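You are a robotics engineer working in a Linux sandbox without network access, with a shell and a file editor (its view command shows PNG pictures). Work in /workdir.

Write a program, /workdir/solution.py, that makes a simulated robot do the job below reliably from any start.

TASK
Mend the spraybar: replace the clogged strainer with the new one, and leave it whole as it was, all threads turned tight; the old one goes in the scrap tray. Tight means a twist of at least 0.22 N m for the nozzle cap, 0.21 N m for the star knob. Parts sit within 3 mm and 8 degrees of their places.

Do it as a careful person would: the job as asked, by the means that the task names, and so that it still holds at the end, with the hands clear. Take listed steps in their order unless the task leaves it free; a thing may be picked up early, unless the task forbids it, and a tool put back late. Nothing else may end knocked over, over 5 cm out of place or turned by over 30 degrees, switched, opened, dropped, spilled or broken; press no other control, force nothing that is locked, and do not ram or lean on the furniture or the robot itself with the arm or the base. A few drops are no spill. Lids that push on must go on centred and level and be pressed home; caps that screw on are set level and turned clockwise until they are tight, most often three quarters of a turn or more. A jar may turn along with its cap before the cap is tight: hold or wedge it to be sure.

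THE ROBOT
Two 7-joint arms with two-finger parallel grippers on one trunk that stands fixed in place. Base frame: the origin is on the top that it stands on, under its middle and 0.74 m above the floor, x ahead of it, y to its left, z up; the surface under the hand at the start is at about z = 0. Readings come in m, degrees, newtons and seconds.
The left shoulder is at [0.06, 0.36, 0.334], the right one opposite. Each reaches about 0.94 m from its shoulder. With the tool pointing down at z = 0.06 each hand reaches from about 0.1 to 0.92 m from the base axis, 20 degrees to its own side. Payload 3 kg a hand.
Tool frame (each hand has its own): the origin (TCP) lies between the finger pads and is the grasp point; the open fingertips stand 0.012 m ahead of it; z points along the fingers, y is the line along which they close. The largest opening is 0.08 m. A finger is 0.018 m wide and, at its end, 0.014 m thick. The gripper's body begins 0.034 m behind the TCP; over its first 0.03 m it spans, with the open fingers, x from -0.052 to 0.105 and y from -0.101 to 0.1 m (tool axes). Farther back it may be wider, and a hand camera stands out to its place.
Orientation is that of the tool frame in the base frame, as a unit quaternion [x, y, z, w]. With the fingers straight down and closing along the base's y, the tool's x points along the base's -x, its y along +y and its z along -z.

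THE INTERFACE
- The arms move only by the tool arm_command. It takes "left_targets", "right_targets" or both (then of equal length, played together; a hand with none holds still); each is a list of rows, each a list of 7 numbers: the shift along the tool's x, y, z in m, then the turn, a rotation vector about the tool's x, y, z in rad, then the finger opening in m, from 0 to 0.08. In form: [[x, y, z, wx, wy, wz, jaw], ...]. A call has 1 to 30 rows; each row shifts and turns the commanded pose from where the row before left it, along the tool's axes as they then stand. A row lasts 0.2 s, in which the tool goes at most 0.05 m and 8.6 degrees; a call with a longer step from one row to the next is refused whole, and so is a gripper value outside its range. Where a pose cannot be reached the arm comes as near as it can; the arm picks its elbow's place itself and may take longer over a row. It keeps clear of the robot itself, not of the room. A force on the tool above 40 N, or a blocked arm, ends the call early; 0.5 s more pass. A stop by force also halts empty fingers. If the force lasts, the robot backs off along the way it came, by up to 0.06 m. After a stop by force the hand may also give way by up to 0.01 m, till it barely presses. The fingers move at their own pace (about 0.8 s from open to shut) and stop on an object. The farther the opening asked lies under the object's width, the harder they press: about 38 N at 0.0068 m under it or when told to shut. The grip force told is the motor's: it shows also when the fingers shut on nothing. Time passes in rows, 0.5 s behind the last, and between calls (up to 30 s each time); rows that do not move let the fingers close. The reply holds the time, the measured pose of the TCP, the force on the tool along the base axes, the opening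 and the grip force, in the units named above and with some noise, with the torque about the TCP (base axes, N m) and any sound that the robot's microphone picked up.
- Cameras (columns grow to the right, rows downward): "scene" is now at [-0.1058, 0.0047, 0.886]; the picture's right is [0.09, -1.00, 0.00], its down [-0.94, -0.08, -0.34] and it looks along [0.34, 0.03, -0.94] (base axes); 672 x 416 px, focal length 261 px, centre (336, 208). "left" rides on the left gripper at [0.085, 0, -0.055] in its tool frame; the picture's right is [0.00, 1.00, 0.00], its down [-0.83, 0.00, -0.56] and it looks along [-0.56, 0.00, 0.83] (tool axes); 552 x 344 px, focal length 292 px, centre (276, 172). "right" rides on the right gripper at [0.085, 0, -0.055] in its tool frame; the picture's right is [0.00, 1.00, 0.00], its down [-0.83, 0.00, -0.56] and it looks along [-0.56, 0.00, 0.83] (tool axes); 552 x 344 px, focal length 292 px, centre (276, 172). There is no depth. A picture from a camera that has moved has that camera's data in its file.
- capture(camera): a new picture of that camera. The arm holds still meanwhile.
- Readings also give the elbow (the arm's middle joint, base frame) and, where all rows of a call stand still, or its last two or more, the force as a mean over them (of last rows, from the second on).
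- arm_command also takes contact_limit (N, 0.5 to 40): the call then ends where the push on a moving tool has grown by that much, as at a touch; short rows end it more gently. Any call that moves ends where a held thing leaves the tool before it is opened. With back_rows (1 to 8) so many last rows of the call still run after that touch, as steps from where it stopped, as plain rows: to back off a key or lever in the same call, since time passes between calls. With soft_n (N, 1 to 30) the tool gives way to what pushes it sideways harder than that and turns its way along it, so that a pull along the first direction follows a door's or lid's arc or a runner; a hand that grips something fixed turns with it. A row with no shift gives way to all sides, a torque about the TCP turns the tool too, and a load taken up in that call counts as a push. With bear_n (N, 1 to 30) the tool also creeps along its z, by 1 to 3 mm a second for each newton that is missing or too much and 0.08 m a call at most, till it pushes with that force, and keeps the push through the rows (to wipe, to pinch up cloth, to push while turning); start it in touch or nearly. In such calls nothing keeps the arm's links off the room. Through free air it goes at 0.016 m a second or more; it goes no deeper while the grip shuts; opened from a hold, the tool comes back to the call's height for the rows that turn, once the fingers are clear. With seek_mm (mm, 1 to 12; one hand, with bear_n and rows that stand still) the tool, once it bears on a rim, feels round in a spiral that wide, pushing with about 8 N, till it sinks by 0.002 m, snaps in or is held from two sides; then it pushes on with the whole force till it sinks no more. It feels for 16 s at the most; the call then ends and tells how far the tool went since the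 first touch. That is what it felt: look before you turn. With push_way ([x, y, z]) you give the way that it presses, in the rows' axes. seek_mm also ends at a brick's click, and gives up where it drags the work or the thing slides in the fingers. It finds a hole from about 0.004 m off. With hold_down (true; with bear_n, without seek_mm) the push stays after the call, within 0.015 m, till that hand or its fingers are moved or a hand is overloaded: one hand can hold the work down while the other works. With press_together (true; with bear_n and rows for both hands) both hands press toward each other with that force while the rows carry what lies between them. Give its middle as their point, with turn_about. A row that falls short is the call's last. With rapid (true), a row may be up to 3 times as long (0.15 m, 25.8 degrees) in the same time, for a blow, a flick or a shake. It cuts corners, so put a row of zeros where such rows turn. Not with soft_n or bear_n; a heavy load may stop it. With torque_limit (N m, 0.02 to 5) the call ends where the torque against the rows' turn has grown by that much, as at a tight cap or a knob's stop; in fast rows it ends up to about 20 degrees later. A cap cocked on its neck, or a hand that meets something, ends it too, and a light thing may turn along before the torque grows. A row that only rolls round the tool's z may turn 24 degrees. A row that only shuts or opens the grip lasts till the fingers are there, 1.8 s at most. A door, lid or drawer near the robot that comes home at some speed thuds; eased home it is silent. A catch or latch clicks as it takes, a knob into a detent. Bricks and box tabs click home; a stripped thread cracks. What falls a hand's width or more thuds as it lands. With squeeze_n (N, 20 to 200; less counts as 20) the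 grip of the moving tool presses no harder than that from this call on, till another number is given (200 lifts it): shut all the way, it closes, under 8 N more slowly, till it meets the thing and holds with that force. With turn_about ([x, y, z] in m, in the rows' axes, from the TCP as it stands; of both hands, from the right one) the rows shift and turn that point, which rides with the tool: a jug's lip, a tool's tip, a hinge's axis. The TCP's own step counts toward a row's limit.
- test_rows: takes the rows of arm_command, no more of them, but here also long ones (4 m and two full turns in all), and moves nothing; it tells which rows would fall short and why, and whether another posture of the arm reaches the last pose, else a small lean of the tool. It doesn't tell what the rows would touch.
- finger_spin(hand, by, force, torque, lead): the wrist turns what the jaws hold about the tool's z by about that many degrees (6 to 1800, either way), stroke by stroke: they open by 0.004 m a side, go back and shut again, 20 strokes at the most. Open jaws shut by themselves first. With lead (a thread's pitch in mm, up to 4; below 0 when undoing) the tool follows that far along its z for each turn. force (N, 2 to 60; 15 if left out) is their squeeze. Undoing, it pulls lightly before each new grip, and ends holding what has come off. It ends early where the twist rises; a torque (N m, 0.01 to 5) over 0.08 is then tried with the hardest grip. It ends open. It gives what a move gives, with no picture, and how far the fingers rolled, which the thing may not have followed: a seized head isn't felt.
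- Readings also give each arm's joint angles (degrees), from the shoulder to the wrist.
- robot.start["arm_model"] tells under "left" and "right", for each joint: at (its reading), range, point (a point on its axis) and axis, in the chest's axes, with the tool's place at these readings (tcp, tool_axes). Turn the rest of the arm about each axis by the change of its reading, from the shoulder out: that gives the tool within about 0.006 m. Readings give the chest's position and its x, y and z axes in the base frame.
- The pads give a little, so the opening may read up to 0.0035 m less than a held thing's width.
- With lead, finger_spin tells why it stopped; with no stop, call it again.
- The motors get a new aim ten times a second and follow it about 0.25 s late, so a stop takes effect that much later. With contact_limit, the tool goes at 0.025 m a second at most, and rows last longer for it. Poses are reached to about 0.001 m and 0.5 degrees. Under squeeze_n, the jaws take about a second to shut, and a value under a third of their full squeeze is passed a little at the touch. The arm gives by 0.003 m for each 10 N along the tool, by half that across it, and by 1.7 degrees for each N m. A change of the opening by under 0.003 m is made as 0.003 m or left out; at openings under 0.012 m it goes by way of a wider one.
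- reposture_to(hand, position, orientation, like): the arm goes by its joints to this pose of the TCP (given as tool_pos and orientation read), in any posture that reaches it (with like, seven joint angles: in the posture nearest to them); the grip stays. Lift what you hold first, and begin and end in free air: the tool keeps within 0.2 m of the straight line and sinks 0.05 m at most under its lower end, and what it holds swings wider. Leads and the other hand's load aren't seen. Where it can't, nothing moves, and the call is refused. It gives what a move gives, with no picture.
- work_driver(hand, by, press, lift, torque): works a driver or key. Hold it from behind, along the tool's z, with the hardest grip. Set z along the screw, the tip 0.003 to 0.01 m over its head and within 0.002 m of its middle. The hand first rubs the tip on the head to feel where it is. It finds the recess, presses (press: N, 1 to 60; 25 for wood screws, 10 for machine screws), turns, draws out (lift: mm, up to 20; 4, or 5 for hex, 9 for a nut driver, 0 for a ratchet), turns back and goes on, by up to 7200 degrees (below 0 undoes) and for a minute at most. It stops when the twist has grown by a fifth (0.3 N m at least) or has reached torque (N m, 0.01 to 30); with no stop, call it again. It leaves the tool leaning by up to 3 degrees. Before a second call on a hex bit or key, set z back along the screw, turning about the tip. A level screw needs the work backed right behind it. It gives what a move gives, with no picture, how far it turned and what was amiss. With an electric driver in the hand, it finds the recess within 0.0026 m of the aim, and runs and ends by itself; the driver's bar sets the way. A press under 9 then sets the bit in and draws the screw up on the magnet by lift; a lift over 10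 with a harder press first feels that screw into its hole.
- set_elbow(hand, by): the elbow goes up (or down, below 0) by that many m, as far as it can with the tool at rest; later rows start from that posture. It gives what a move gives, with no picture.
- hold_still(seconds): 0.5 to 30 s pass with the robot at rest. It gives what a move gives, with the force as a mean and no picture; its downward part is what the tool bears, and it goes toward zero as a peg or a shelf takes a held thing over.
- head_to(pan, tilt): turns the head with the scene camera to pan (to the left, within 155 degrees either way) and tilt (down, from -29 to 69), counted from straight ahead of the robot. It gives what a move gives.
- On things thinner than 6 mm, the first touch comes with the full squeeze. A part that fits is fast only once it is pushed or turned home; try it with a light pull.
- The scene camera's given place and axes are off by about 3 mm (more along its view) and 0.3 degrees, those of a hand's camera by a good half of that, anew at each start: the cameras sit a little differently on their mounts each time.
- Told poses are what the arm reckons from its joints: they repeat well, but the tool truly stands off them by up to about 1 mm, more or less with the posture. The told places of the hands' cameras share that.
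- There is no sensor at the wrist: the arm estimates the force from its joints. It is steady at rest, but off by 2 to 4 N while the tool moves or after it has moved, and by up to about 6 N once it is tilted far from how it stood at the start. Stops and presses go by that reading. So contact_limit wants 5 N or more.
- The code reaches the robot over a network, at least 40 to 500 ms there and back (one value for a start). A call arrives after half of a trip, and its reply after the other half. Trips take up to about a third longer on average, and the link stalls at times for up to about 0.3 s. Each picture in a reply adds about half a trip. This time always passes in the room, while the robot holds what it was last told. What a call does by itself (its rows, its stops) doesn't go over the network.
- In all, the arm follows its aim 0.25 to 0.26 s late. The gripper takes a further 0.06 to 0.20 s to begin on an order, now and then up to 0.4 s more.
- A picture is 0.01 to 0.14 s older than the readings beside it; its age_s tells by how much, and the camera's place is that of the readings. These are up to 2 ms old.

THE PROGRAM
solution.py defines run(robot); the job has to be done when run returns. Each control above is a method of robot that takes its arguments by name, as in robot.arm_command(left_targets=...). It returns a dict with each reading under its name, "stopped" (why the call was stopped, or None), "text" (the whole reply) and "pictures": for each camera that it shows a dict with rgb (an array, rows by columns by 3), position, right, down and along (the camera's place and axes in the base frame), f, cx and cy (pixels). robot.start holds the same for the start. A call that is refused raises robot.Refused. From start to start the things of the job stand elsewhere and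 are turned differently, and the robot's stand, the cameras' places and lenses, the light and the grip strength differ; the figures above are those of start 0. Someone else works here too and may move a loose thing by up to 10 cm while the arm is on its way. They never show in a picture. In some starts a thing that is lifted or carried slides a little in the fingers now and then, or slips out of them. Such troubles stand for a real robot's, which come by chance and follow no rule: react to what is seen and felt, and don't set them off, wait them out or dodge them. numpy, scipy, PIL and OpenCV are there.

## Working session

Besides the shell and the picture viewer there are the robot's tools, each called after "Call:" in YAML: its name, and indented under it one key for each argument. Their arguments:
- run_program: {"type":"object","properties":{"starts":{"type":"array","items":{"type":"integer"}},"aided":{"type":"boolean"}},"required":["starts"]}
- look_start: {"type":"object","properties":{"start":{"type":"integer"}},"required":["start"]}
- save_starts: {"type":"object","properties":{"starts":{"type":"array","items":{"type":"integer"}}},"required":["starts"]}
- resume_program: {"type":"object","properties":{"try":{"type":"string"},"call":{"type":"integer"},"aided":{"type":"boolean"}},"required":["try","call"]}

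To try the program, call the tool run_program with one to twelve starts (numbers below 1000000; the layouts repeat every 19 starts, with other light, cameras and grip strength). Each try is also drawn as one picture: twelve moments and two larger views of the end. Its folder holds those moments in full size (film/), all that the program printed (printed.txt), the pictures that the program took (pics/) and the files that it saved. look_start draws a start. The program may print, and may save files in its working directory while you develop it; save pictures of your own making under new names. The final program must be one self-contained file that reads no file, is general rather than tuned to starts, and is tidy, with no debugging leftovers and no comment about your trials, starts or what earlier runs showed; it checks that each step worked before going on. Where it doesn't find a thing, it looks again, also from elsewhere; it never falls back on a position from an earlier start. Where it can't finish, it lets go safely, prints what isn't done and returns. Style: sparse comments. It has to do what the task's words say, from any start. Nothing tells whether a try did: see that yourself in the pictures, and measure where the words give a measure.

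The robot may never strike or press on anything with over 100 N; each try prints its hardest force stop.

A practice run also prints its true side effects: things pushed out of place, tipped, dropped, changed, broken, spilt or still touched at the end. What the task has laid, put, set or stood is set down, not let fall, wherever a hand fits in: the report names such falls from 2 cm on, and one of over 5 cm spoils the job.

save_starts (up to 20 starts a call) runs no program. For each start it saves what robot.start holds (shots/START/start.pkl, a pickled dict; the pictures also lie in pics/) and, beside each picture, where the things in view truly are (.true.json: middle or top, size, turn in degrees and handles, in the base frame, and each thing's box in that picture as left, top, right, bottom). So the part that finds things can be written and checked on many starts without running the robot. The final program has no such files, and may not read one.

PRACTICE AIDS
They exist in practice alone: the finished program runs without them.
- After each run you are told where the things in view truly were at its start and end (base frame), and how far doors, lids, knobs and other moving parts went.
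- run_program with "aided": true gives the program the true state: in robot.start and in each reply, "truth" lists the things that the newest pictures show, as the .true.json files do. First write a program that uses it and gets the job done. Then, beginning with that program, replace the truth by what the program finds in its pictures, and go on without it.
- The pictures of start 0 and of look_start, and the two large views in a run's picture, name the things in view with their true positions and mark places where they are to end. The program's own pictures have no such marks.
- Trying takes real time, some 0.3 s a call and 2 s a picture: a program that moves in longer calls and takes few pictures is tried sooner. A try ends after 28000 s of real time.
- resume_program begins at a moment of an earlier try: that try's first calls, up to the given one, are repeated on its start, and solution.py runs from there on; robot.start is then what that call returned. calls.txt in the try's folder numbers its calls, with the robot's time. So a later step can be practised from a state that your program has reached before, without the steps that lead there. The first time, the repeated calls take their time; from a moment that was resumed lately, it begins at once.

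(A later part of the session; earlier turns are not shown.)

```bash
cd /workdir; sed -n 1,620p dev/lib.py
```

```text
from contextlib import suppress
from dataclasses import dataclass, replace
from functools import partial
from itertools import combinations, islice, permutations
from typing import NamedTuple

import cv2
import numpy as np
from scipy.ndimage import maximum_filter1d
from scipy.optimize import least_squares
from scipy.spatial.transform import Rotation

UP = np.array([0.0, 0.0, 1.0])


def unit(v):
    return np.asarray(v, float) / np.linalg.norm(v)


def turn(vector):
    return Rotation.from_rotvec(vector).as_matrix()


def turn_of(matrix):
    return Rotation.from_matrix(matrix).as_rotvec()


def about_z(degrees):
    return turn(np.multiply.outer(np.radians(degrees), UP))


def about_x(degrees):
    return turn(np.multiply.outer(np.radians(degrees), [1.0, 0.0, 0.0]))


def about_y(degrees):
    return turn(np.multiply.outer(np.radians(degrees), [0.0, 1.0, 0.0]))


def heading(vector):
    return np.degrees(np.arctan2(vector[1], vector[0]))


def apart(a, b):
    """The level distance between points."""
    return np.linalg.norm((np.asarray(a) - b)[..., :2], axis=-1)


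def facing(yaw, tilt=0.0):
    """Tool axes: fingers down, the camera looking toward yaw; tilt > 0 swings the camera up."""
    return about_z(yaw) @ np.diag([-1.0, 1.0, -1.0]) @ about_y(tilt)


def swing(a, b):
    """The angle between orientations, in degrees."""
    return np.degrees(np.linalg.norm(turn_of(a @ b.T), axis=-1))


def wrap(degrees):
    return (degrees + 180.0) % 360.0 - 180.0


class Chain:
    """Forward and inverse kinematics of one arm, for many poses at once; angles in degrees."""

    def __init__(self, start, name):
        model = start['arm_model'][name]
        chest, axes = np.array(start['chest position']), np.array(start['chest axes'])
        self.side = 1 if name == 'left' else -1
        self.at = np.array(model['at'])
        self.low, self.high = np.array(model['range']).T
        self.points = chest + np.array(model['point']) @ axes
        self.axes = np.array([unit(a) for a in np.array(model['axis']) @ axes])
        self.tcp = chest + np.array(model['tcp']) @ axes
        self.tool = Rotation.from_matrix((np.array(model['tool_axes']) @ axes).T).as_matrix()
        self.shoulder = self.points[0]

    def forward(self, q):
        q = np.radians(np.atleast_2d(q) - self.at)
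        R, t = np.tile(np.eye(3), (len(q), 1, 1)), np.zeros((len(q), 3))
        points, axes = [], []
        for k in range(7):
            points.append(t + R @ self.points[k])
            axes.append(R @ self.axes[k])
            R = R @ turn(q[:, k:k + 1] * self.axes[k])
            t = points[-1] - R @ self.points[k]
        return t + R @ self.tcp, R @ self.tool, np.stack(points, 1), np.stack(axes, 1)

    def bearing(self, p):
        d = np.atleast_2d(p) - self.shoulder
        return np.degrees(np.arctan2(d[:, 1], d[:, 0]))

    def seed(self, p, R):
        """The plain elbow-up posture nearest to each pose."""
        bearing = self.bearing(p)
        yaw = np.degrees(np.arctan2(-R[:, 0, 1], R[:, 1, 1]))
        middle = (self.low[6] + self.high[6]) / 2
        q = np.tile([0.0, 20.0, 0.0, 120.0, 0.0, 40.0, 0.0], (len(bearing), 1))
        q[:, 0] = -self.side * bearing
        q[:, 6] = middle + wrap(self.side * (yaw - bearing) - middle)
        return q

    def inverse(self, p, R, q=None, margin=5.0):
        """Joint angles for each pose, and whether they reach it."""
        p, R = np.atleast_2d(p), np.reshape(R, (-1, 3, 3))
        q = self.seed(p, R) if q is None else np.array(np.broadcast_to(q, (len(p), 7)), float)
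        low, high = self.low + margin, self.high - margin
        high[2] = max(50.0, np.abs(q[:, 2]).max() + 5)
        low[2] = -high[2]
        weight = np.ones((len(p), 7))
        for _ in range(40):
            at, axes_now, points, axes = self.forward(q)
            miss = np.hstack([p - at, 0.3 * turn_of(R @ axes_now.transpose(0, 2, 1))])
            good = np.linalg.norm(miss, axis=1) < 5e-4
            if good.all():
                break
            J = np.concatenate([np.cross(axes, at[:, None] - points), 0.3 * axes], 2) * weight[..., None]
            gain = np.linalg.solve(J.transpose(0, 2, 1) @ J + 2e-4 * np.eye(6), miss[..., None])
            step = np.degrees((J @ gain)[..., 0]) * weight
            q += step / np.maximum(1.0, np.abs(step).max(1, keepdims=True) / 15.0)
            weight = np.where((q < low) | (q > high), 0.2, np.minimum(1.0, weight * 1.3))
            q = np.clip(q, low, high)
        return q, good

    def trace(self, p, R, q):
        """Joint angles along a track of poses, each posture following from the one before."""
        track = [q]
        for pose in zip(p, R):
            track.append(self.inverse(*pose, track[-1], margin=1.0)[0][0])
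        return np.array(track[1:])


# Hue range in degrees and least saturation, after balancing on the grey bench.
COLOURS = {
    'red': (-14, 9, 0.40),
    'orange': (9, 27, 0.62),
    'wood': (14, 33, 0.24),
    'brown': (12, 38, 0.16),
    'gold': (33, 66, 0.27),
    'blue': (200, 238, 0.33),
}


class View:
    """One picture with its camera; `mount` corrects the camera's told place and turn."""

    def __init__(self, picture, gain=None, mount=np.zeros(6)):
        rgb = np.asarray(picture['rgb'], np.float32)
        self.gain = self.balance(rgb) if gain is None else gain
        self.rgb = cv2.GaussianBlur(rgb, (0, 0), 0.7) * np.float32(self.gain / 255)
        self.hue, _, self.value = cv2.split(cv2.cvtColor(self.rgb, cv2.COLOR_RGB2HSV))
        self.white = self.rgb.min(2)
        self.saturation = (self.value - self.white) / (self.value + 0.03)
        self.f = picture['f']
        self.centre = np.array([picture['cx'], picture['cy']]) - 0.5
        self.told_at = np.array(picture['position'], float)
        self.told_axes = Rotation.from_matrix(
            np.array([picture['right'], picture['down'], picture['along']]).T).as_matrix()
        self.remount(mount)

    @staticmethod
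    def balance(rgb):
        pixels = rgb[::3, ::3].reshape(-1, 3) + 1.0
        pixels = pixels[(pixels.min(1) > 30) & (pixels.max(1) < 235)]
        ratios = np.log(pixels / pixels[:, 1:2])
        grey = np.median(ratios, 0)
        for _ in range(3):
            grey = np.median(ratios[np.abs(ratios - grey).max(1) < 0.08], 0)
        return np.exp(-grey)

    def remount(self, mount):
        self.at = self.told_at + self.told_axes @ mount[:3]
        self.axes = self.told_axes @ turn(mount[3:])

    def project(self, points):
        seen = (np.asarray(points) - self.at) @ self.axes
        return self.centre + self.f * seen[..., :2] / np.maximum(seen[..., 2:], 1e-3)

    def on_level(self, pixels, z):
        flat = (np.asarray(pixels, float) - self.centre) / self.f
        rays = np.concatenate([flat, np.ones_like(flat[..., :1])], -1) @ self.axes.T
        return self.at + rays * (z - self.at[2]) / np.minimum(rays[..., 2:], -1e-3)

    def inside(self, pixels, border=2):
        return ((pixels >= border) & (pixels <= np.array(self.hue.shape[::-1]) - 1 - border)).all(-1)

    @staticmethod
    def lookup(image, pixels):
        grid = np.float32(pixels.clip(-9, 9999)).reshape(len(pixels), -1, 2)
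        values = cv2.remap(image, grid, None, cv2.INTER_LINEAR, borderMode=cv2.BORDER_REPLICATE)
        return values.reshape(pixels.shape[:-1] + image.shape[2:])

    def mask(self, colour):
        low, high, least = COLOURS[colour]
        mask = ((self.hue - low) % 360 < high - low) & (self.saturation > least)
        chroma = (self.value - self.white) * mask
        return mask & (chroma > 0.42 * cv2.dilate(chroma, np.ones((5, 5), np.uint8)))

    def masks(self, colour):
        if colour in COLOURS:
            return [self.mask(colour)]
        around = cv2.medianBlur(np.uint8(255 * self.value.clip(0, 1)), 151) / 255
        dull = (self.saturation < 0.3) | (self.value < 0.3 * around)
        return [(self.value < share * around) & dull for share in (0.5, 0.62, 0.74)]

    def patches(self, colour, window=True, least=12):
        """Outlines of the patches of a colour, as pixels."""
        kernel = np.ones((3, 3), np.uint8)
        closed = [cv2.morphologyEx(np.uint8(mask & window), cv2.MORPH_CLOSE, kernel) for mask in self.masks(colour)]
        outlines = [outline for mask in closed
                    for outline in cv2.findContours(mask, cv2.RETR_EXTERNAL, cv2.CHAIN_APPROX_NONE)[0]]
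        return [outline[:, 0].astype(float) for outline in outlines if cv2.contourArea(outline) >= least]


CAMERA_AT = np.array([0.085, 0.0, -0.055])
CAMERA_ALONG = unit([-0.561, 0.0, 0.828])
HOVER = 0.035
READY_JOINTS = [25.0, -35.0, 0.0, 150.0, 0.0, 65.0, -20.0]
PARKED_JOINTS = [15.0, -20.0, -90.0, 120.0, -22.0, 75.0, -45.0]


class Trouble(Exception):
    """A step that did not work."""


class Arm:
    """One arm: its readings and the pose that it was last told."""

    def __init__(self, robot, name):
        self.robot, self.name = robot, name
        self.chain = Chain(robot.start, name)
        self.ready = [v[0] for v in self.chain.forward(READY_JOINTS)[:2]]
        self.note(robot.start)
        self.told = self.p, self.R
        self.jaw = self.opening
        self.gain = self.mount = None
        self.knocks = 0

    def note(self, reply):
        def read(key):
            return np.array(reply[f'{self.name}_{key}'])
        self.reply = reply
        self.p, self.R = read('tool_pos'), Rotation.from_quat(read('orientation')).as_matrix()
        self.q = read('joint angles')
        self.opening, self.squeeze = float(read('opening')), float(read('finger_force'))
        return reply

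    @property
    def yaw(self):
        return heading([self.R[1, 1], -self.R[0, 1]])

    @property
    def twisted(self):
        """Whether the upper arm has rolled far out of its plain posture."""
        return abs(self.q[2]) > 75

    @property
    def back(self):
        """Upward along the faces of the jaws."""
        across = self.told[1][:, 1]
        return unit(UP - across[2] * across)

    def rows(self, poses, step):
        p0, R0 = self.told
        rows = []
        for p, R in poses:
            spin = turn_of(R0.T @ R)
            sinking = min(p0[2], 0.2) - p[2]
            count = int(max(np.linalg.norm(p - p0) / step, sinking / 0.013, np.linalg.norm(spin) / np.radians(8.3))) + 1
            for k in range(count):
                shift = (R0 @ turn(spin * k / count)).T @ (p - p0) / count
                rows.append([float(v) for v in (*shift, *(spin / count), self.jaw)])
            p0, R0 = p, R
        return rows

    def can_follow(self, poses):
        """Asks the robot whether the poses are all in reach and clear of its own body."""
        poses = [poses[k] for k in np.unique(np.linspace(0, len(poses) - 1, 30).round().astype(int))]
        rows = [[float(v) for v in (*(R0.T @ (p - p0)), *turn_of(R0.T @ R), self.jaw)]
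                for (p0, R0), (p, R) in zip([self.told, *poses], poses)]
        try:
            return 'fall short' not in self.robot.test_rows(**{f'{self.name}_targets': rows})['text']
        except self.robot.Refused:
            return False

    def follow(self, poses, step=0.045, jaw=None, rest=0, **options):
        """Runs through the poses; tells whether the last one was reached without a stop."""
        if jaw is not None:
            self.jaw = float(np.clip(jaw, 0.0, 0.08))
        rows = self.rows(poses, step) + [[0.0] * 6 + [self.jaw]] * rest
        for k in range(0, len(rows), 30):
            reply = self.note(self.robot.arm_command(**{f'{self.name}_targets': rows[k:k + 30]}, **options))
            if reply['stopped'] or 'out of reach' in reply['text']:
                self.told = self.p, self.R
                self.knocks += 'passed its limit' in reply['text']
                return False
        self.told = poses[-1]
        return True

    def move(self, p, R=None, **options):
        return self.follow([(np.array(p, float), self.told[1] if R is None else R)], **options)

    def shift(self, by, **options):
        return self.move(self.told[0] + by, **options)

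    def withdraw(self):
        p, R = self.told
        return self.follow([(p + HOVER / 2 * (self.back + k * UP), R) for k in (0, 1)], step=0.012)

    def settle(self, p, R, within=0.0004):
        """Moves through free air to the pose and takes out what is left of the error."""
        reached = self.move(p, R, step=0.02)
        for _ in range(3):
            if not reached or max(np.linalg.norm(self.p - p), 0.12 * np.linalg.norm(turn_of(self.R.T @ R))) < within:
                break
            self.told = self.p, self.R
            reached = self.move(p, R)
        return reached

    def posture(self, joints):
        p, R = (v[0] for v in self.chain.forward(joints)[:2])
        self.note(self.robot.reposture_to(hand=self.name, position=p.tolist(), like=list(joints),
                                          orientation=Rotation.from_matrix(R).as_quat().tolist()))
        self.told = (self.p, self.R) if self.reply['stopped'] else (p, R)

    def spin(self, **options):
        reply = self.note(self.robot.finger_spin(hand=self.name, **options))
        self.told = self.p, self.R
        self.jaw = 0.0 if self.squeeze > 5 else self.opening
        return reply

    def look(self):
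        picture = self.robot.capture(camera=self.name)['pictures'][self.name]
        view = View(picture, self.gain, np.zeros(6) if self.mount is None else self.mount)
        self.gain = view.gain
        return view

    def sweep(self, p1, R1, q1, via=None):
        """Poses along arcs round the shoulder, rolling the way that the last joint allows; with a via, only there."""
        (p0, R0), hub = self.told, self.chain.shoulder
        swing = self.chain.bearing(p1)[0] - self.chain.bearing(p0)[0]
        roll = self.chain.side * (q1[6] - self.q[6]) + swing
        change = R1 @ R0.T
        roll += wrap(heading([change[0, 0] + change[1, 1], change[1, 0] - change[0, 1]]) - roll)
        lean = turn_of(R0.T @ about_z(-roll) @ R1)
        stops = [(p0, 0), (p1, 1)] if via is None else [(p0, 0), (via, 0), (via, 1), (p1, 1)]
        keys = np.array([[apart(p, hub), self.chain.bearing(p)[0], share] for p, share in stops])
        track = [keys[:1]]
        for a, b in zip(keys, keys[1:]):
            r, bearing, share = np.abs(b - a)
            degrees = bearing + share * (abs(roll - swing) + np.degrees(np.linalg.norm(lean)))
            count = int(max(np.hypot(r, np.radians(bearing) * b[0]) / 0.025, degrees / 8.0)) + 1
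            track.append(np.linspace(a, b, count + 1)[1:])
        r, bearing, share = np.vstack(track).T
        p = hub + r[:, None] * about_z(bearing)[:, :, 0]
        p[[0, -1]] = p0, p1
        R = about_z(bearing - bearing[0] + share * (roll - swing)) @ R0 @ turn(share[:, None] * lean)
        return p, R, self.q + share[:, None] * (q1 - self.q)


@dataclass(frozen=True)
class Kind:
    """The shape of a thing; heights count along its axis from its foot."""
    height: float
    radius: float
    colour: str = ''
    length: float = 0.0   # of things that aren't round
    profile: tuple = ()   # (height, radius) of the circles that outline it
    patch: tuple = ()     # the same for its coloured portion, if that is not all of it
    rims: tuple = ()      # the same for the circles that show as edges
    faces: tuple = ()     # the same for those on its two ends
    rests: tuple = ((90, 13),)  # for each way to rest: its axis's slope, and from how far off it settles there
    width: float = 0.0    # between the jaws
    band: tuple = ()      # heights between which it has that width
    grip: float = 0.0     # height of the TCP in an upright grip
    lowest: float = 0.0   # height that the fingers stay above
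    seat: float = 0.0     # height of its foot over the bench when it is in place
    entry: float = 0.0    # how far above that it first meets the bar
    thread: float = 0.0   # how far above that its thread starts
    pitch: float = 0.0    # mm a turn
    slant: float = 2.0    # degrees that the tool may lean from its axis while it is put in place
    short: float = 0.004  # how far above its seat, or the start of its thread, it counts as entered


KNOB = Kind(0.018, 0.016, 'gold',
            profile=((0.0, 0.0088), (0.006, 0.0153), (0.018, 0.0153)), patch=((0.018, 0.0083),),
            rims=((0.0, 0.0088), (0.006, 0.015), (0.018, 0.015)),
            faces=((0.0, 0.004), (0.0184, 0.0042), (0.0184, 0.0083)),
            rests=((90, 28), (0, 28), (-90, 28)), width=0.031, band=(0.007, 0.017), grip=0.016, lowest=0.003,
            seat=0.096, entry=0.010, thread=0.007, pitch=1.25, short=0.002)
KNOB_BODY = replace(KNOB, colour='black', patch=())
CAP = Kind(0.030, 0.017, 'gold',
           profile=((0.0, 0.016), (0.0015, 0.017), (0.0255, 0.017), (0.03, 0.014)),
           rims=((0.001, 0.0172), (0.0265, 0.0172), (0.03, 0.0145)), faces=((0.0, 0.0127), (0.03, 0.007)),
           rests=((90, 28), (0, 28), (-90, 28)), width=0.034, band=(0.01, 0.026), grip=0.024, lowest=0.005,
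           seat=0.060, entry=0.042, thread=0.008, pitch=3.0)
TIP = Kind(0.024, 0.0105, 'gold',
           profile=((0.0, 0.004), (0.005, 0.0105), (0.008, 0.0105), (0.021, 0.0063), (0.024, 0.0045)),
           rims=((0.005, 0.0104), (0.008, 0.0104), (0.024, 0.0046)), faces=((0.024, 0.002),),
           rests=((90, 13), (52, 13), (-16, 13)), width=0.0125, band=(0.01, 0.021), grip=0.0215, lowest=0.009,
           seat=0.078, entry=0.005, slant=16, short=0.0028)
STRAINER = Kind(0.034, 0.0105, 'blue',
                profile=((0.0, 0.0068), (0.0255, 0.0105), (0.034, 0.0105)),
                patch=((0.0235, 0.0065), (0.0255, 0.0105), (0.034, 0.0105)),
                rims=((0.0, 0.0065), (0.025, 0.0106), (0.034, 0.0104)), faces=((0.034, 0.0046),),
                rests=((90, 13), (8, 40), (-90, 20)), width=0.021, band=(0.026, 0.034), grip=0.0375, lowest=0.02,
                seat=0.049, entry=0.026, slant=47, short=0.012)
CLOGGED = replace(STRAINER, colour='brown', patch=(), grip=0.0388, lowest=0.0266)
GUARD = Kind(0.014, 0.025, length=0.412,
             width=0.05, band=(0.003, 0.014), grip=0.016, lowest=0.002, seat=0.082, entry=0.024)
TRAY = Kind(0.028, 0.055, 'red', length=0.13)
BLOCK = Kind(0.03, 0.035, 'wood', length=0.09)

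TRAY_FLOOR = 0.004
BENCH_HALF = 0.75
STUDS = np.array([-0.188, 0.188])
NOZZLES = np.array([-0.135, -0.045, 0.045, 0.135])


def circle(radius, z=0.0, count=24):
    angles = np.arange(count) * 2 * np.pi / count
    return np.stack([radius * np.cos(angles), radius * np.sin(angles), np.full(count, z)], 1)


def lattice(*ranges):
    return np.stack(np.meshgrid(*ranges, indexing='ij'), -1).reshape(-1, len(ranges))


class Prism(NamedTuple):
    """An upright box, grown sideways by a radius."""
    middle: np.ndarray
    top: float
    axes: np.ndarray = np.eye(3)
    half: tuple = (0.0, 0.0)
    radius: float = 0.0
    bottom: float = 0.0


class Part:
    """A loose thing: where its foot is, how it is turned, and where on the bar it belongs."""

    def __init__(self, name, kind, foot=None):
        self.name, self.kind = name, kind
        self.foot, self.axes, self.mounted = foot, np.eye(3), False
        self.seat = self.finder = None
        self.overturned, self.failed_arms = False, []
        x, y, levels = kind.length / 2, kind.radius, (0.0, kind.height)
        if kind.length:
            self.skin = lattice(np.linspace(-x, x, 25), [-y, 0, y], [0.0])
            self.outline = lattice([-x + 0.002, x - 0.002], [-y + 0.002, y - 0.002], levels)
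        else:
            self.skin = np.vstack([circle(r, z, 12) for z, r in kind.profile])
            self.outline = np.vstack([circle(r, z) for z, r in kind.patch or kind.profile])

    def assign(self, place, axes, mounted=True):
        self.seat = np.array([place[0], place[1], self.kind.seat])
        if mounted:
            self.foot, self.axes, self.mounted = self.seat, axes, True

    def flatten(self):
        self.foot, self.axes = self.foot * [1, 1, 0], about_z(heading(self.axes[:, 0]))

    def rise(self, axes):
        """How high its foot is over its lowest point when it is so turned."""
        return -(axes[..., 2, :] @ self.skin.T).min(-1)

    @property
    def middle(self):
        return self.foot + self.axes[:, 2] * self.kind.height / 2

    @property
    def standing(self):
        return abs(self.axes[2, 2]) > 0.95

    def prism(self):
        kind = self.kind
        if kind.length:
            top = self.foot[2] + (self.outline @ self.axes[2]).max()
            return Prism(self.middle, top, about_z(heading(self.axes[:, 0])), (kind.length / 2, kind.radius))
        top = self.foot[2] + (self.skin @ self.axes[2]).max()
        half = 0.0 if self.standing else kind.height / 2 - kind.radius / 2
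        return Prism(self.middle, top, about_z(heading(self.axes[:, 2])), (half, 0.0), kind.radius)

    def solids(self):
        whole = self.prism()
        if self.kind is not TRAY:
            return [whole]
        walls = (0.004, whole.half[1]), (whole.half[0], 0.004)
        return [whole._replace(middle=whole.middle + side * (whole.half[k] - 0.004) * whole.axes[:, k], half=walls[k])
                for k in (0, 1) for side in (-1, 1)]


DIRECTIONS = circle(1.0)[:, :2]
BLEED = -0.2


def fit_outline(view, patch, part, pose_of, start, spread):
    """Fits the pose's parameters so that the part's outline matches the patch; gives them and the misfit."""
    reach = patch @ DIRECTIONS.T
    usable = view.inside(patch[reach.argmax(0)])
    if usable.sum() < 12:
        return np.array(start), np.inf

    def misses(x):
        foot, axes = pose_of(x)
        model = (view.project(foot + part.outline @ axes.T) @ DIRECTIONS.T).max(0)
        return np.r_[(model + BLEED - reach.max(0))[usable], (x - start) / spread]

    fit = least_squares(misses, start, loss='soft_l1', f_scale=0.7, x_scale=spread, max_nfev=30)
    size = np.ptp(reach, axis=0).mean()
    return fit.x, np.abs(fit.fun[:-len(start)]).mean() / (0.6 + 0.02 * size)


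def resting_fits(view, patch, part, place, level):
    """(Misfit, foot, axes) for each way that the part may rest on that level near the place."""
    centre = part.outline[:, 2].mean()
    for slope, _ in part.kind.rests:
        lean = about_y(90 - slope)
        z = level + part.rise(lean)

        def pose_of(x):
            axes = about_z(x[2]) @ lean
            return np.array([x[0], x[1], z]) - axes[:, 2] * [1, 1, 0] * centre, axes
        for start in (0, 60, 120) if part.kind.length else (0,) if abs(slope) == 90 else range(0, 360, 60):
            x, misfit = fit_outline(view, patch, part, pose_of, [*place[:2], start], [0.1, 0.1, 400.0])
            yield misfit + 0.1 * (slope != 90), *pose_of(x)


def patch_fits(view, looks, within, solids, supports):
    """Resting fits for patches of the part's colour and size, near its last place and not on known solids."""
    span = np.linalg.norm(np.ptp(looks.outline, axis=0))
    for patch in view.patches(looks.kind.colour):
        for support in (None, *supports):
            level = support.top if support else 0.0
            place = view.on_level((patch.min(0) + patch.max(0)) / 2, level + looks.outline[:, 2].mean())
            size = np.linalg.norm(np.ptp(patch, axis=0)) * ((place - view.at) @ view.axes[:, 2]) / view.f
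            if (0.5 < size / span < 1.6 and (looks.foot is None or apart(place, looks.foot) < within)
                    and not (support and distance(place * [1, 1, 0], [support]))
                    and distance(np.linspace(view.at, place, 80), solids, 0.001).all()):
                yield from resting_fits(view, patch, looks, place, level)


def end_agrees(view, kind, foot, axes):
    """Whether the end that faces the camera shows what that end has: the cap's mouth or hole, the knob's brass boss."""
    front = unit(view.at - foot - kind.height / 2 * axes[:, 2]) @ axes[:, 2]
    if kind not in (CAP, KNOB) or abs(front) < 0.25:
        return True
    z = kind.height * (front > 0)
    if kind is CAP:
        feet = foot + lattice(*[np.linspace(-0.0015, 0.0015, 7)] * 2, [0]) @ axes.T
        mouth, hole = (edge_match(view, feet, axes[None], ring_edge(radius, z), 1.5, signed=False)[0].max()
                       for _, radius in kind.faces)
        return (hole > mouth) == (front > 0)
    rings = np.array([circle(0.0062, z), circle(0.0105, z)])
    boss, body = view.lookup(view.value, view.project(foot + rings @ axes.T))
    return (np.percentile(boss, 25) > 1.55 * np.median(body)) == (front > 0)


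def coloured(view, part, foot, axes):
    """Whether the picture has the part's colour where the part would show."""
    pixels = view.project(foot + np.linspace(part.outline.mean(0), part.outline, 8)[2:-1] @ axes.T)
    seen = view.inside(pixels)
    share = 0.35 if axes[2, 2] > -0.9 else 0.25
    return view.lookup(np.float32(view.mask(part.kind.colour)), pixels)[seen].sum() > share * seen.sum()


def find_resting(view, part, within, solids, supports):
    """(Misfit, foot, axes) of what looks most like the part, on the bench or on one of the supports."""
    kind, fits = part.kind, list(patch_fits(view, part, within, solids, supports))
    if kind is KNOB:
        fits = [fit for fit in fits if unit(view.at - fit[1]) @ fit[2][:, 2] > 0.3]
        fits += patch_fits(view, Part(part.name, KNOB_BODY, part.foot), within, solids, supports)
    if kind.rims and part.foot is not None:
        match, foot, axes = refine(view, part, part.foot, part.axes, np.eye(3), [0.004, 0.004, 0.001, 0])
        if match > 0.5 and view.inside(view.project(foot + part.outline @ axes.T)).mean() > 0.5:
            fits.append((0.55, foot, axes))
    fits = [fit for fit in fits if fit[0] < 1.6 and end_agrees(view, kind, *fit[1:])
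            and (kind.length or kind is KNOB or coloured(view, part, *fit[1:]))]
    fits = sorted(fits, key=lambda fit: fit[0])[:8]
    if kind.rims:
        matches = [refine(view, part, *fit[1:], np.eye(3), [0.001, 0.001, 0.001, 0], 2)[0] for fit in fits]
        fits = [(fit[0] + 0.6 - 1.2 * match, *fit[1:]) for fit, match in zip(fits, matches)]
    return min(fits, key=lambda fit: fit[0], default=(np.inf, None, None))


def patch_at(view, part, foot, axes, margin):
    """The largest patch of the part's colour within the margin round where it should show."""
    pixels = view.project(foot + part.outline @ axes.T)
    grow = view.f * margin / ((foot - view.at) @ view.axes[:, 2])
    window = np.zeros(view.hue.shape, np.uint8)
    corners = (pixels[:, None] + grow * DIRECTIONS).reshape(-1, 2).clip(-2000, 2000)
    cv2.fillConvexPoly(window, cv2.convexHull(corners.astype(np.int32)), 1)
    return max(view.patches(part.kind.colour, window > 0), key=len, default=None)


def find_level(view, part, foot, margin=0.008):
    """The foot of an upright part near the given one and at its height, and the misfit."""
    patch = patch_at(view, part, foot, np.eye(3), margin)
    if patch is None:
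        return foot, np.inf
    x, misfit = fit_outline(view, patch, part, lambda x: (foot + [*x, 0], np.eye(3)), [0.0, 0.0], [0.1, 0.1])
    return foot + [*x, 0], misfit


def find_bar(view):
    """(Count of brass spots that fit, middle, heading) for the row of knobs and tips."""
    spots = [view.on_level(p.mean(0), 0.104) for p in view.patches('gold', least=8) if len(p) < 70]
    marks = np.sort(np.r_[STUDS, NOZZLES])
    best = 0, None, None
    for a, b in permutations(spots, 2):
        along = unit(b - a)
        for first, second in combinations(marks, 2):
            if along[1] > 0 and second - first > 0.2 and abs(apart(a, b) - second + first) < 0.012:
                middle = (a + b) / 2 - along * (first + second) / 2
                miss = apart((middle + np.outer(marks, along))[:, None], np.array(spots)).min(1)
                count = np.maximum(0, 1 - (miss / 0.012) ** 2).sum()
                if count > best[0]:
                    best = count, middle * [1, 1, 0], heading(along)
    return best
```

```bash
cd /workdir; sed -n 620,1120p dev/lib.py
```

```text
def edge_match(view, feet, axes, edges, gap, signed=True, lowest_row=np.inf):
    """For each pose, the summed step across the edges (point, tangent) that are in view, and their count.

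    Signed, it is the step in whiteness toward the edges' left; else any step in colour."""
    pixels, ahead = (view.project(feet[:, None] + (edges[0] + along * edges[1]) @ axes.transpose(0, 2, 1))
                     for along in (0.0, 0.001))
    left = (ahead - pixels)[..., ::-1] * [1, -1]
    left *= gap / (np.linalg.norm(left, axis=-1, keepdims=True) + 1e-9)
    a, b = (view.lookup(view.white if signed else view.rgb, pixels + way * left) for way in (1, -1))
    if signed:
        step = (a - b) / (a + b + 0.05) / 0.1
    else:
        step = np.linalg.norm(a - b, axis=-1) / (np.linalg.norm(a + b, axis=-1) + 0.1) / 0.12
    seen = view.inside(pixels, gap) & ((pixels[..., 1] < lowest_row) | (np.abs(pixels[..., 0] - view.centre[0]) < 70))
    return (np.tanh(step) * seen).sum(1), seen.sum(1)


def climb(score, start, steps, reach, rounds):
    """Searches a grid of parameters for the best score, then ever finer ones round the best."""
    best, steps = np.array(start, float), np.array(steps, float)
    for level in range(rounds):
        counts = np.minimum(reach, 2) if level else reach
        grid = best + lattice(*[np.arange(-n, n + 1) for n in counts]) * steps / 2 ** level
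        scores = np.concatenate([score(chunk, level) for chunk in np.array_split(grid, len(grid) // 1500 + 1)])
        best = grid[scores.argmax()]
    return best, scores.max()


def line_edge(a, b, count):
    return np.linspace(a, b, count), np.tile(unit(np.subtract(b, a)), (count, 1))


def ring_edge(radius, z, x=0.0, count=24):
    """Runs anticlockwise, or clockwise if the radius is below zero."""
    return circle(abs(radius), z, count) + (x, 0, 0), np.cross(UP, circle(np.sign(radius), 0, count))


def joined(edges):
    return tuple(np.vstack(column) for column in zip(*edges))


LEAFLET_SLOPE = np.array([0.0, -0.134, 0.265])
LEAFLET_EDGES = joined([line_edge((0.205, 0, 0), (-0.205, 0, 0), 24),
                        line_edge((-0.21, 0, 0), 0.45 * LEAFLET_SLOPE + (-0.21, 0, 0), 9),
                        line_edge(0.45 * LEAFLET_SLOPE + (0.21, 0, 0), (0.21, 0, 0), 9)])
# By whether the guard lies upside down, with its holes at the bottom.
GUARD_EDGES = {overturned: joined(
    [line_edge((0.2 * s, 0.025 * s, GUARD.height), (-0.2 * s, 0.025 * s, GUARD.height), 60) for s in (-1, 1)]
    + [line_edge((0.206 * s, -0.02 * s, web), (0.206 * s, 0.02 * s, web), 10) for s in (-1, 1)]
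    + [ring_edge(-r, web - 0.001, x) for xs, r in ((NOZZLES, 0.0095), (STUDS, 0.0065)) for x in xs])
    for overturned, web in ((False, GUARD.height), (True, 0.002))}


def rims_in_sight(view, part, foot, axes):
    kind = part.kind
    if kind is GUARD:
        return GUARD_EDGES[part.overturned]
    points, tangents = joined([ring_edge(r, z) for z, r in kind.rims + kind.faces])
    sight = (view.at - foot) @ axes - points
    seen = (points * sight)[:, :2].sum(1) > 0
    seen[24 * len(kind.rims):] = False
    seen |= (points[:, 2] > 0.8 * kind.height) == (sight[:, 2] > 0)
    return points[seen], tangents[seen]


def refine(view, part, foot, axes, frame, leeway, rounds=3):
    """(Share of its edges that show, foot, axes) for a thing near the given pose.

    It may be off by the leeway: along the frame's three axes, and in degrees about the frame's y."""
    edges, middle = rims_in_sight(view, part, foot, axes), foot + axes[:, 2] * part.kind.height / 2
    steps = np.array([0.0008, 0.0008, 0.0008, 1.0 if part.kind is GUARD else 3.0])

    def poses(x):
        swing = turn(np.radians(x[:, 3:]) * frame[:, 1])
        return middle + swing @ (foot - middle) + x[:, :3] @ frame.T, swing @ axes

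    def score(x, level):
        total, count = edge_match(view, *poses(x), edges, 1.2 if level else 1.8, signed=False)
        return total / (count + 3) - 0.06 * ((x / (np.array(leeway) + 1e-9)) ** 2).sum(1)
    x, match = climb(score, np.zeros(4), steps, np.ceil(leeway / steps), rounds)
    return match, *(v[0] for v in poses(x[None]))


def flat_poses(x):
    return x * [1, 1, 0], about_z(x[:, 2])


def find_leaflet(views, middle, axes):
    """Pose of the standing leaflet's lower edge behind the bar, or None."""
    def score(x, level):
        gaps = [max(1.5, 6 / 2 ** level)] if level else [6, 14]  # the wide one tells a sheet from a shadow's line
        return sum(edge_match(view, *flat_poses(x), LEAFLET_EDGES, gap, lowest_row=240)[0]
                   for view in views for gap in gaps)
    start = middle - 0.2 * axes[:, 1]
    x, match = climb(score, [*start[:2], heading(axes[:, 0])], [0.016, 0.016, 4.0], (11, 16, 9), 4)
    return (x * [1, 1, 0], about_z(x[2])) if match > 20 else None


def guard_match(views, edges, feet, axes, gap, flank=0.0):
    """The share of the edges that show; a long edge that faces the camera is looked for lower by `flank`."""
    points, tangents = edges
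    sides = points[:, 1] * (np.abs(points[:, 1]) == GUARD.radius)

    def match(view):
        toward = np.outer(((view.at - feet) * axes[..., 1]).sum(1), sides)
        lowered = points - flank * (toward > GUARD.radius ** 2)[..., None] * UP if flank else points
        return edge_match(view, feet, axes, (lowered, tangents), gap, lowest_row=240)
    total, count = np.sum([match(view) for view in views], 0)
    return total / (count + 20)


def find_guard(view, edges, foot, axes, within):
    """(Share of its edges that show, foot, axes) of the guard, shifted and turned in its own plane."""
    scale = np.linalg.norm(foot - view.at) / view.f
    step = max(within / 14, 1.5 * scale)

    def poses(x):
        return foot + (x * [1, 1, 0]) @ axes.T, axes @ about_z(x[:, 2])
    x, match = climb(lambda x, level: guard_match([view], edges, *poses(x), max(1.5, 0.8 * step / scale / 2 ** level)),
                     np.zeros(3), [step, step, np.degrees(step / 0.15)], (int(within / step) + 1,) * 3, 5)
    return match, *(v[0] for v in poses(x[None]))


def gauge_guard(views, overturned, foot, axes):
    """The same for a guard that may rest on other things; in the first picture it seems to lie at the given pose."""
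    def poses(x):
        along, heights, aside, roll = x[:, :1], x[:, 1:3], x[:, 3:5], x[:, 5]
        ends = foot + np.stack([along + [-0.15, 0.15], aside, 0 * aside + GUARD.height], -1) @ axes.T
        ends += (views[0].at - ends) * (heights / (views[0].at[2] - GUARD.height))[..., None]
        run = (ends[:, 1] - ends[:, 0]).T
        turned = about_z(heading(run)) @ about_y(-heading([np.hypot(*run[:2]), run[2]])) @ about_x(roll)
        return ends.mean(1) - GUARD.height * turned[..., 2], turned

    def fine(flank):
        return climb(lambda x, level: guard_match(views, edges, *poses(x), max(1.5, 4.0 / 2 ** level), flank), rough,
                     [0.003, 0.005, 0.005, 0.002, 0.002, 10.0], (1, 2, 2, 1, 1, 5 if flank else 2), 4)
    edges = GUARD_EDGES[overturned]
    sparse = [column[::3] for column in edges]
    rough, _ = climb(lambda x, level: guard_match(views, sparse, *poses(x), 6.0 / 2 ** level), [0, 0.06, 0.06, 0, 0, 0],
                     [0.01, 0.015, 0.015, 0.007, 0.007, 0], (22, 4, 4, 2, 2, 0), 2)
    x, match = max(map(fine, [0.0] if overturned else [0.0, GUARD.height]), key=lambda fit: fit[1])
    return match, *(v[0] for v in poses(x[None]))


# Points on the gripper's body, its connector, the camera with its strut, and the wrist, in the tool's frame.
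ACROSS, BACK = np.linspace(-0.102, 0.102, 22), [-0.049, -0.065, -0.08, -0.095]
HAND = np.vstack([lattice(np.linspace(-0.016, 0.016, 4), ACROSS, [-0.034]),
                  lattice([-0.0235, 0.0235], ACROSS, BACK),
                  lattice([-0.01, 0.01], ACROSS[[0, -1]], BACK),
                  lattice([-0.033, -0.044, -0.054], np.linspace(-0.02, 0.02, 5), BACK),
                  lattice([-0.03, 0.03, 0.04, 0.049], [0.0], [-0.041]),
                  lattice([0.082, 0.093, 0.105], [-0.012, 0, 0.012], [-0.049]),
                  lattice(np.linspace(0.035, 0.112, 7), np.linspace(-0.02, 0.02, 4), [-0.066, -0.09]),
                  lattice([-0.025, 0.025], [-0.09], [-0.11, -0.15]),
                  *(circle(0.048, z, 12) for z in np.linspace(-0.1, -0.292, 7))])
# How far the forearm's side plate stands out toward the other arm, on its way to the wrist.
FOREARM_PLATE = np.array([0.035, 0.05, 0.06, 0.068])
ROBOT = ('mast', 'left', 'right', 'shoulders')
DETOURS = np.array([[0.1, 0, 0], [0, -0.1, 0], [0, 0.1, 0], [-0.1, 0, 0],
                    [0.1, -0.15, 0], [0.1, 0.15, 0], [0.22, 0, 0]])


def fingers(opening):
    """Points on the fingers, for one opening or for many."""
    one = np.vstack([lattice([-0.009, 0, 0.009], [0.0, 0.014], [0.012, 0.0, -0.012]),
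                     lattice([-0.0105, 0.0105], [0.026], [-0.028])])
    one = one + np.multiply.outer(opening, [[0.0, 0.5, 0.0]])
    return np.concatenate([one, one * [1, -1, 1]], -2)


def near(points, prisms, within):
    """For each prism: the points that come that near its footprint, and their level distances from it."""
    x, y, z = np.float32(points.T).copy()
    for prism in prisms:
        axes = prism.axes[:2, :2]
        extent = np.abs(axes) @ prism.half + prism.radius + within
        which = np.flatnonzero(z < prism.top + within)
        for values, middle, half in zip((y, x), prism.middle[1::-1], extent[::-1]):
            which = which[np.abs(values[which] - middle) < half]
        out = np.maximum(np.abs((points[which, :2] - prism.middle[:2]) @ axes) - prism.half, 0)
        yield prism, which, np.maximum(np.hypot(*out.T) - prism.radius, 0)


def distance(points, prisms, beyond=0.1):
    """From each point to the nearest prism, up to `beyond`."""
    flat = points.reshape(-1, 3)
    nearest = np.full(len(flat), beyond)
    for prism, which, gap in near(flat, prisms, beyond):
        z = flat[which, 2]
        nearest[which] = np.minimum(nearest[which], np.hypot(gap, z - z.clip(prism.bottom, prism.top)))
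    return nearest.reshape(points.shape[:-1])


def clearance(p, R, points, prisms):
    """Of points in the tool's frame, at each pose."""
    points = np.broadcast_to(points, (len(p), *points.shape[-2:]))
    chunks = np.array_split(np.arange(len(p)), len(p) // 1000 + 1)
    placed = (p[k, None] + points[k] @ R[k].transpose(0, 2, 1) for k in chunks)
    return np.concatenate([distance(chunk, prisms, 0.025).min(1) for chunk in placed])


def stays_true(flags):
    """Whether the flags come true and stay so to the end: a way may lead out of a tight spot, not into one."""
    return flags[flags.argmax():].all()


class Room:
    """Everything that the arms have to keep clear of."""

    def __init__(self, arms):
        self.things = {'mast': [Prism(np.zeros(3), 0.14, half=(0.058, 0.048)), Prism(np.zeros(3), 1.0, radius=0.033)]}
        self.shoulders = {}
        for arm in arms:
            hub, parked = arm.chain.shoulder, about_z(-arm.chain.side * PARKED_JOINTS[0])
            self.things[arm.name] = [Prism(hub, 0.16, radius=0.101), Prism(hub, 0.4, radius=0.073)]
            self.shoulders[arm] = Prism(hub, 0.41, parked, (0, 0.075), 0.072, bottom=0.255)
        self.parts = []

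    def add_bar(self, origin, axes, opened=None):
        """The bar's frame has x along it, toward the left, and y toward the robot."""
        def prism(x, y, top, half=(0, 0), radius=0.0, bottom=0.0):
            return Prism(origin + axes @ [x, y, 0], top, axes, half, radius, bottom)
        clamp = (0.05, (0.0125, 0.0345), 0.0), (0.056, (0, 0.024), 0.007), (0.106, (0, 0), 0.0065)
        self.things['bar'] = [prism(-0.015, 0, 0.049, (0.228, 0.0127))]
        self.things['bar'] += [prism(x, 0, *shape) for x in STUDS for shape in clamp]
        self.things['necks'] = [prism(x, 0, 0.075, radius=0.0145) for x in NOZZLES]
        self.things['nozzles'] = [prism(x, 0, top, radius=radius) for x in NOZZLES if x != opened
                                  for top, radius in ((0.09, 0.017), (0.102, 0.007))]
        # Behind the bar: stock at the back of the bench, the wall, and the shelf with its brackets.
        self.things['back'] = [prism(0, -1 - front, top, (2, 1), bottom=bottom) for front, bottom, top in (
            (0.36, 0.0, 0.21), (0.52, 0.0, 2.0), (0.32, 0.66, 2.0), (0.42, 0.57, 2.0))]

    def add_leaflet(self, foot, axes):
        _, back, height = LEAFLET_SLOPE
        self.things['leaflet'] = [Prism(foot + axes[:, 1] * (back * step / 12 - 0.2) / 2, height * (step + 1) / 12,
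                                        axes, (0.213, (0.2 + back * step / 12) / 2)) for step in range(12)]

    def prisms(self, arm=None, without=()):
        prisms = [prism for name, group in self.things.items() if name not in without for prism in group]
        prisms += [prism for other, prism in self.shoulders.items() if other is not arm and 'shoulders' not in without]
        parts = [part for part in self.parts if part.foot is not None and part not in without]
        return prisms + [prism for part in parts for prism in part.solids()]

    def loose(self, but=None):
        return [part for part in self.parts if part is not but and part.foot is not None and not part.mounted]

    def forearm_clear(self, arm, q, without):
        joints, axes = arm.chain.forward(q)[2:]
        forearm = np.linspace(joints[:, 3], joints[:, 5], 8)
        links = np.concatenate([forearm, [joints[:, 5] + side * axes[:, 5] for side in (-0.015, 0.015)]])
        plate = forearm[-4:] - arm.chain.side * FOREARM_PLATE[:, None, None] * axes[:, 5]
        return ((distance(links, self.prisms(arm, without)).min(0) > 0.062)
                & (distance(plate, self.prisms(arm, ROBOT)).min(0) > 0.08)
                & (np.concatenate([links, plate])[..., 2].min(0) > 0.08))

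    def strain(self, arm, p, R, q=None, margin=5.0):
        """A cost for the arm's posture at each pose, infinite where the arm can't go."""
        q, good = arm.chain.inverse(p, R, q, margin)
        slack = np.minimum(q - arm.chain.low, arm.chain.high - q)
        cost = np.maximum(0, 18 - slack).sum(1) / 26 + (np.abs(q[:, 4]) + np.abs(q[:, 2])) / 200
        return np.where(good & self.forearm_clear(arm, q, [arm.name]), cost, np.inf)

    @staticmethod
    def overpass(p, R, points, prisms, floor):
        """Heights for a track of poses that pass over everything, no higher than need be; or None."""
        ends = clearance(p[[0, -1]], R[[0, -1]], points, prisms) - 0.0005
        need = np.minimum(ends[0] + 0.15 * apart(p, p[0]), ends[1] + 0.15 * apart(p, p[-1])).clip(0.001, 0.016)
        placed = p[:, None] * [1, 1, 0] + points @ R.transpose(0, 2, 1)
        flat = placed.reshape(-1, 3)
        z = floor - placed[..., 2].min(1)
        if floor > 0.03:
            z = np.maximum(z, p[[0, -1], 2].min())
        for prism, which, gap in near(flat, [prism for prism in prisms if not prism.bottom], 0.016):
            which = which[gap < need[which // len(points)]]
            np.maximum.at(z, which // len(points), prism.top + need[which // len(points)] - flat[which, 2])
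        z[[0, -1]] = p[[0, -1], 2]
        z = maximum_filter1d(z, 3)
        steps = np.arange(len(z))
        z = (z - 0.025 * np.abs(steps[:, None] - steps)).max(1)
        overhangs = [prism for prism in prisms if prism.bottom]
        clear = distance(placed + z[:, None, None] * UP, overhangs, 0.02).min(1) >= need
        return z if z.max() < 0.37 and clear.all() else None

    def ways(self, arm, p1, R1, points, prisms, floor):
        """Ways to the pose, direct or by a place where there is room to turn; the low and short ones first."""
        q1, p0 = arm.chain.inverse(p1, R1)[0][0], arm.told[0]
        low = max(p0[2], p1[2], 0.16) + 0.02
        detours = [*((p0 + p1) / 2 + DETOURS), *(p0 + DETOURS[:4]), *(p1 + DETOURS[:4])]
        for vias, ceiling in (([None], low), ([None, *detours], np.inf)):
            tracks = []
            for via in vias:
                p, R, seeds = arm.sweep(p1, R1, q1, via)
                z = self.overpass(p, R, points, prisms, floor)
                if z is not None and z.max() < ceiling:
                    tracks.append((z.max() + len(z) / 2000, np.c_[p[:, :2], z], R, seeds))
            for _, p, R, seeds in sorted(tracks, key=lambda track: track[0]):
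                if (stays_true(np.isfinite(self.strain(arm, p, R, seeds, margin=1.0)[1:]))
                        and stays_true(self.forearm_clear(arm, arm.chain.trace(p, R, arm.q), ROBOT))):
                    yield [*zip(p, R), (p1, R1)]


YAWS = np.arange(0.0, 360.0, 15.0)
PAD = lattice([-0.009, 0.009], [-0.5, 0.5], [-0.009, 0.012])
ROLLS = (0, -12, 12, -24, 24)
LEANS = lattice(np.arange(-45, 61, 0.25), ROLLS)
LEANING = facing(0, LEANS[:, 0]) @ about_x(LEANS[:, 1])
TIPS_BELOW, HAND_BELOW = (-(LEANING[:, 2] @ points.T).min(1) for points in (fingers(0.02), HAND))


class Hold(NamedTuple):
    """A part's foot and axes in the tool's frame."""
    foot: np.ndarray
    axes: np.ndarray

    @property
    def lean(self):
        return np.degrees(np.arccos(np.clip(-self.axes[2, 2], -1, 1)))


def clamped(part, foot, axes, p, R):
    """The hold once the jaws have centred the part between them."""
    foot, axes = R.T @ (foot - p), R.T @ axes
    height = part.kind.height / 2 if abs(axes[1, 2]) > 0.7 else np.mean(part.kind.band)
    return Hold(foot - (foot + height * axes[:, 2]) * [0, 1, 0], axes)


def grips(part, tight):
    """Poses of the tool for gripping the part, the opening to come with, and a cost for each.

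    The tight ones, for cramped places, are also skewed, off centre, shallow or from end to end."""
    kind, axis = part.kind, part.axes[:, 2]
    base = heading(part.axes[:, 0] if part.standing else axis)
    tilts = (0, -8, 8, -15, 15) if part.mounted else (0, -8, 8, -15, 15, -21, 25, -27, 35, 45)
    if kind.length:
        offsets, depths = (np.linspace(-0.15, 0.15, 61), (0.008, 0.012)) if tight else ([0], [0.008])
        options = lattice([0, 180], [0], [0], offsets, depths)
    elif tight:
        options = lattice(np.arange(0, 360, 5), (*tilts, -35, 53, 60), ROLLS, (0, -0.006, 0.006), (0.005, 0.009))
    else:
        options = lattice(YAWS if part.standing else [0, 180], tilts, [0], [0], [0.008 if part.standing else 0.004])
    yaw, tilt, roll, offset, depth = options.T
    R = part.axes @ facing(yaw) if kind.length else facing(base + yaw, tilt) @ about_x(roll)
    skew = np.abs(R[:, :, 1] @ axis)
    endwise = (skew > 0.93) & (roll == 0)
    width = np.where(endwise, kind.height, kind.width)
    p = part.foot + np.where(endwise, kind.height / 2, kind.grip - 0.008)[:, None] * axis
    p = p - R[:, :, 2] * depth[:, None] - R[:, :, 0] * offset[:, None]

    pads = PAD * np.stack([np.ones(len(p)), width, np.ones(len(p))], 1)[:, None] @ R.transpose(0, 2, 1)
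    if axis[2] > -0.9:
        p += np.outer(np.maximum(0, kind.lowest - ((p - part.foot)[:, None] + pads).dot(axis).min(1)) * ~endwise, axis)
    jaw = width + (0.007 if tight else 0.012) + 0.016 * np.where(endwise, np.sqrt(1 - skew.clip(0, 1) ** 2), skew)
    floor = part.foot[2] - part.rise(part.axes) + 0.002
    p[:, 2] = np.maximum(p[:, 2], floor - (fingers(jaw) @ R[:, 2, :, None]).min((1, 2)))

    cost = 1.6 * np.abs(np.sin(np.radians(tilt))) + np.abs(roll) / 12 + 4 * np.where(endwise, 1, skew)
    if kind.length:
        return p, R, jaw, cost + 30 * np.abs(offset) + 500 * (depth - 0.008)
    bite = np.where(endwise, 1.0, bitten(part, p, R))
    good = (endwise | (skew < 0.43)) & (bite > 0.3)
    return p[good], R[good], jaw[good], (cost + 3 * (1 - bite) + 100 * np.abs(offset))[good]


def bitten(part, p, R):
    """The share of the part's band that the worse placed of the two pads covers."""
    axis = part.axes[:, 2]
    across = R[:, :, 1] - np.outer(R[:, :, 1] @ axis, axis)
    band = part.foot + np.outer(np.linspace(*part.kind.band, 12), axis)
    shares = []
    for side in (-0.5, 0.5):
        x, _, z = ((band + (side * part.kind.width * across - p)[:, None]) @ R).transpose(2, 0, 1)
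        shares.append(((np.abs(x) < 0.0075) & (np.abs(z - 0.001) < 0.0107)).mean(1))
    return np.minimum(*shares)


def touches(part):
    """Poses and openings of the tool that have the lowest fingertip on the part's top, and a cost for each."""
    options = lattice(np.arange(0, 360, 5), (0, -12, 12, -24, 24, 40), ROLLS, (0, 0.025, 0.05, 0.08), (-1, 1))
    yaw, tilt, roll, jaw, side = options.T
    R, points = facing(yaw, tilt) @ about_x(roll), fingers(jaw)
    heights = (points * R[:, None, 2]).sum(2)
    lowest = (heights < heights.min(1, keepdims=True) + 0.0005) & (points[..., 1] * side[:, None] >= 0)
    good = lowest.any(1)
    touch = (points * lowest[..., None]).sum(1)[good] / lowest[good].sum(1, keepdims=True)
    p = np.r_[part.middle[:2], part.prism().top] - (R[good] @ touch[..., None])[..., 0]
    return p, R[good], jaw[good], (np.abs(tilt) / 30 + np.abs(roll) / 15 + 5 * part.standing * (tilt * roll != 0))[good]


def rests(part, hold, level):
    """(Cost, tool axes at no yaw, height of the TCP) for each way to put a part so held down on that level."""
    axes = LEANING @ hold.axes
    slopes = np.degrees(np.arcsin(axes[:, 2, 2].clip(-1, 1)))
    z = level + part.rise(axes) - LEANING[:, 2] @ hold.foot
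    gap = np.maximum(0, np.maximum(level + TIPS_BELOW, 0.005 + HAND_BELOW) - z)
    for slope, leeway in part.kind.rests[:None if level <= TRAY_FLOOR else 1]:
        miss = np.abs(slopes - slope) / leeway
        cost = 2.6 * miss + (90 - slope) / 6 + 700 * gap + np.abs(LEANS) @ [1 / 50, 1 / 12]
        cost[(miss > 1) | (gap > 0.006)] = np.inf
        k = cost.argmin()
        if np.isfinite(cost[k]):
            yield cost[k], LEANING[k], z[k] + gap[k]


BENCH = lattice(np.arange(6, 66), np.arange(-72, 73), [0]).reshape(60, -1, 3) * 0.01
SURVEY = {'right': (((0.47, -0.38), 10), ((0.30, -0.03), 25)), 'left': (((0.45, 0.45), 12), ((0.29, 0.22), 27))}
MEETING = np.array([0.42, 0.0, 0.41])
TWIST = 0.4


class Lost(Trouble):
    """The part is not in the hand, or not where it was thought to be."""


def looking_at(point, away, R):
    """Where the TCP is when the hand's camera has the point in the middle of its picture."""
    return point - R @ (CAMERA_AT + away * CAMERA_ALONG)


def tightness(gap, least):
    return np.where(gap < least, np.inf, 3 * np.maximum(0, 1 - gap / 0.02) ** 2)


class Job:
    def __init__(self, robot):
        self.arms = [Arm(robot, 'right'), Arm(robot, 'left')]
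        self.room = Room(self.arms)
        self.arm = self.held = self.hold = self.bar = self.bar_axes = None
        self.bare, self.decoys = np.zeros(BENCH.shape[:2], bool), []
        self.knobs = [Part('right knob', KNOB), Part('left knob', KNOB)]
        self.guard, self.cap, self.tip = Part('guard', GUARD), Part('cap', CAP), Part('tip', TIP)
        self.old, self.new = Part('clogged strainer', CLOGGED), Part('new strainer', STRAINER)
        self.tray, self.block = Part('tray', TRAY), Part('block', BLOCK)
        self.room.parts = [*self.knobs, self.guard, self.cap, self.tip, self.old, self.new, self.tray, self.block]

    # Moving about

    def use(self, arm):
        if arm is not self.arm:
            if self.arm:
                self.home()
                self.arm.posture(PARKED_JOINTS)
            self.arm = arm
            arm.posture(READY_JOINTS)
        elif arm.twisted and self.held is not self.guard:
            self.home()

    def home(self):
        if not self.go(*self.arm.ready):
            self.arm.move(np.maximum(self.arm.p, [-1, -1, 0.3]), contact_limit=15)
            self.feel_hold()
        self.arm.posture(READY_JOINTS)
        self.feel_hold()

    def way(self, p, R, lift=0.0):
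        """Poses that lead to `lift` above (p, R), from where the arm can go on down; or None."""
        arm = self.arm
        points = [HAND, fingers(arm.opening if self.held else arm.jaw)]
        if self.held:
            points.append(self.hold.foot + self.held.skin @ self.hold.axes.T)
        ways = self.room.ways(arm, p + lift * UP, R, np.vstack(points), self.room.prisms(arm, [self.held]),
                              0.018 if self.held else 0.04)
        return next((poses for poses in islice(ways, 3) if arm.can_follow(poses + [(p, R)])), None)

    def go(self, p, R, lift=0.0, jaw=None):
        """Travels to `lift` above the pose; tells whether it got there."""
        arm = self.arm
        if jaw is not None and not self.held:
            arm.jaw = min(0.08, float(jaw))
        for _ in range(2):
            poses = self.way(p, R, lift)
            if poses is None:
                return False
            arrived = arm.follow(poses)
            self.feel_hold()
            if arrived:
                return True
            arm.move(np.maximum(arm.p, [-1, -1, 0.2]), contact_limit=15)
            if arm.knocks > 3:
                raise Trouble(f'the {arm.name} hand keeps running into something')
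            arm.posture(arm.chain.inverse(arm.p, arm.R)[0][0])
        return False

    def go_best(self, p, R, costs, lift=0.0, jaws=0.08):
        """Travels to the cheapest of the poses that an arm gets to; gives its index, or None."""
        for arm in sorted(costs, key=lambda arm: costs[arm].min(initial=np.inf)):
            cost = costs[arm].copy()
            for _ in range(min(14, np.isfinite(cost).sum())):
                k = cost.argmin()
                self.use(arm)
                if self.go(p[k], R[k], lift, np.broadcast_to(jaws, len(p))[k]):
                    return k
                cost += 0.7 * (swing(R, R[k]) < 12)
                cost[k] = np.inf
        return None

    def rate(self, arm, p, R, points, without=(), least=0.003):
        """A cost for each pose, infinite where the hand doesn't fit or reach."""
        cost = tightness(clearance(p, R, points, self.room.prisms(arm, without)), least)
        cost[p[:, 2] + (R[:, 2] @ HAND.T).min(1) < 0.004] = np.inf
```

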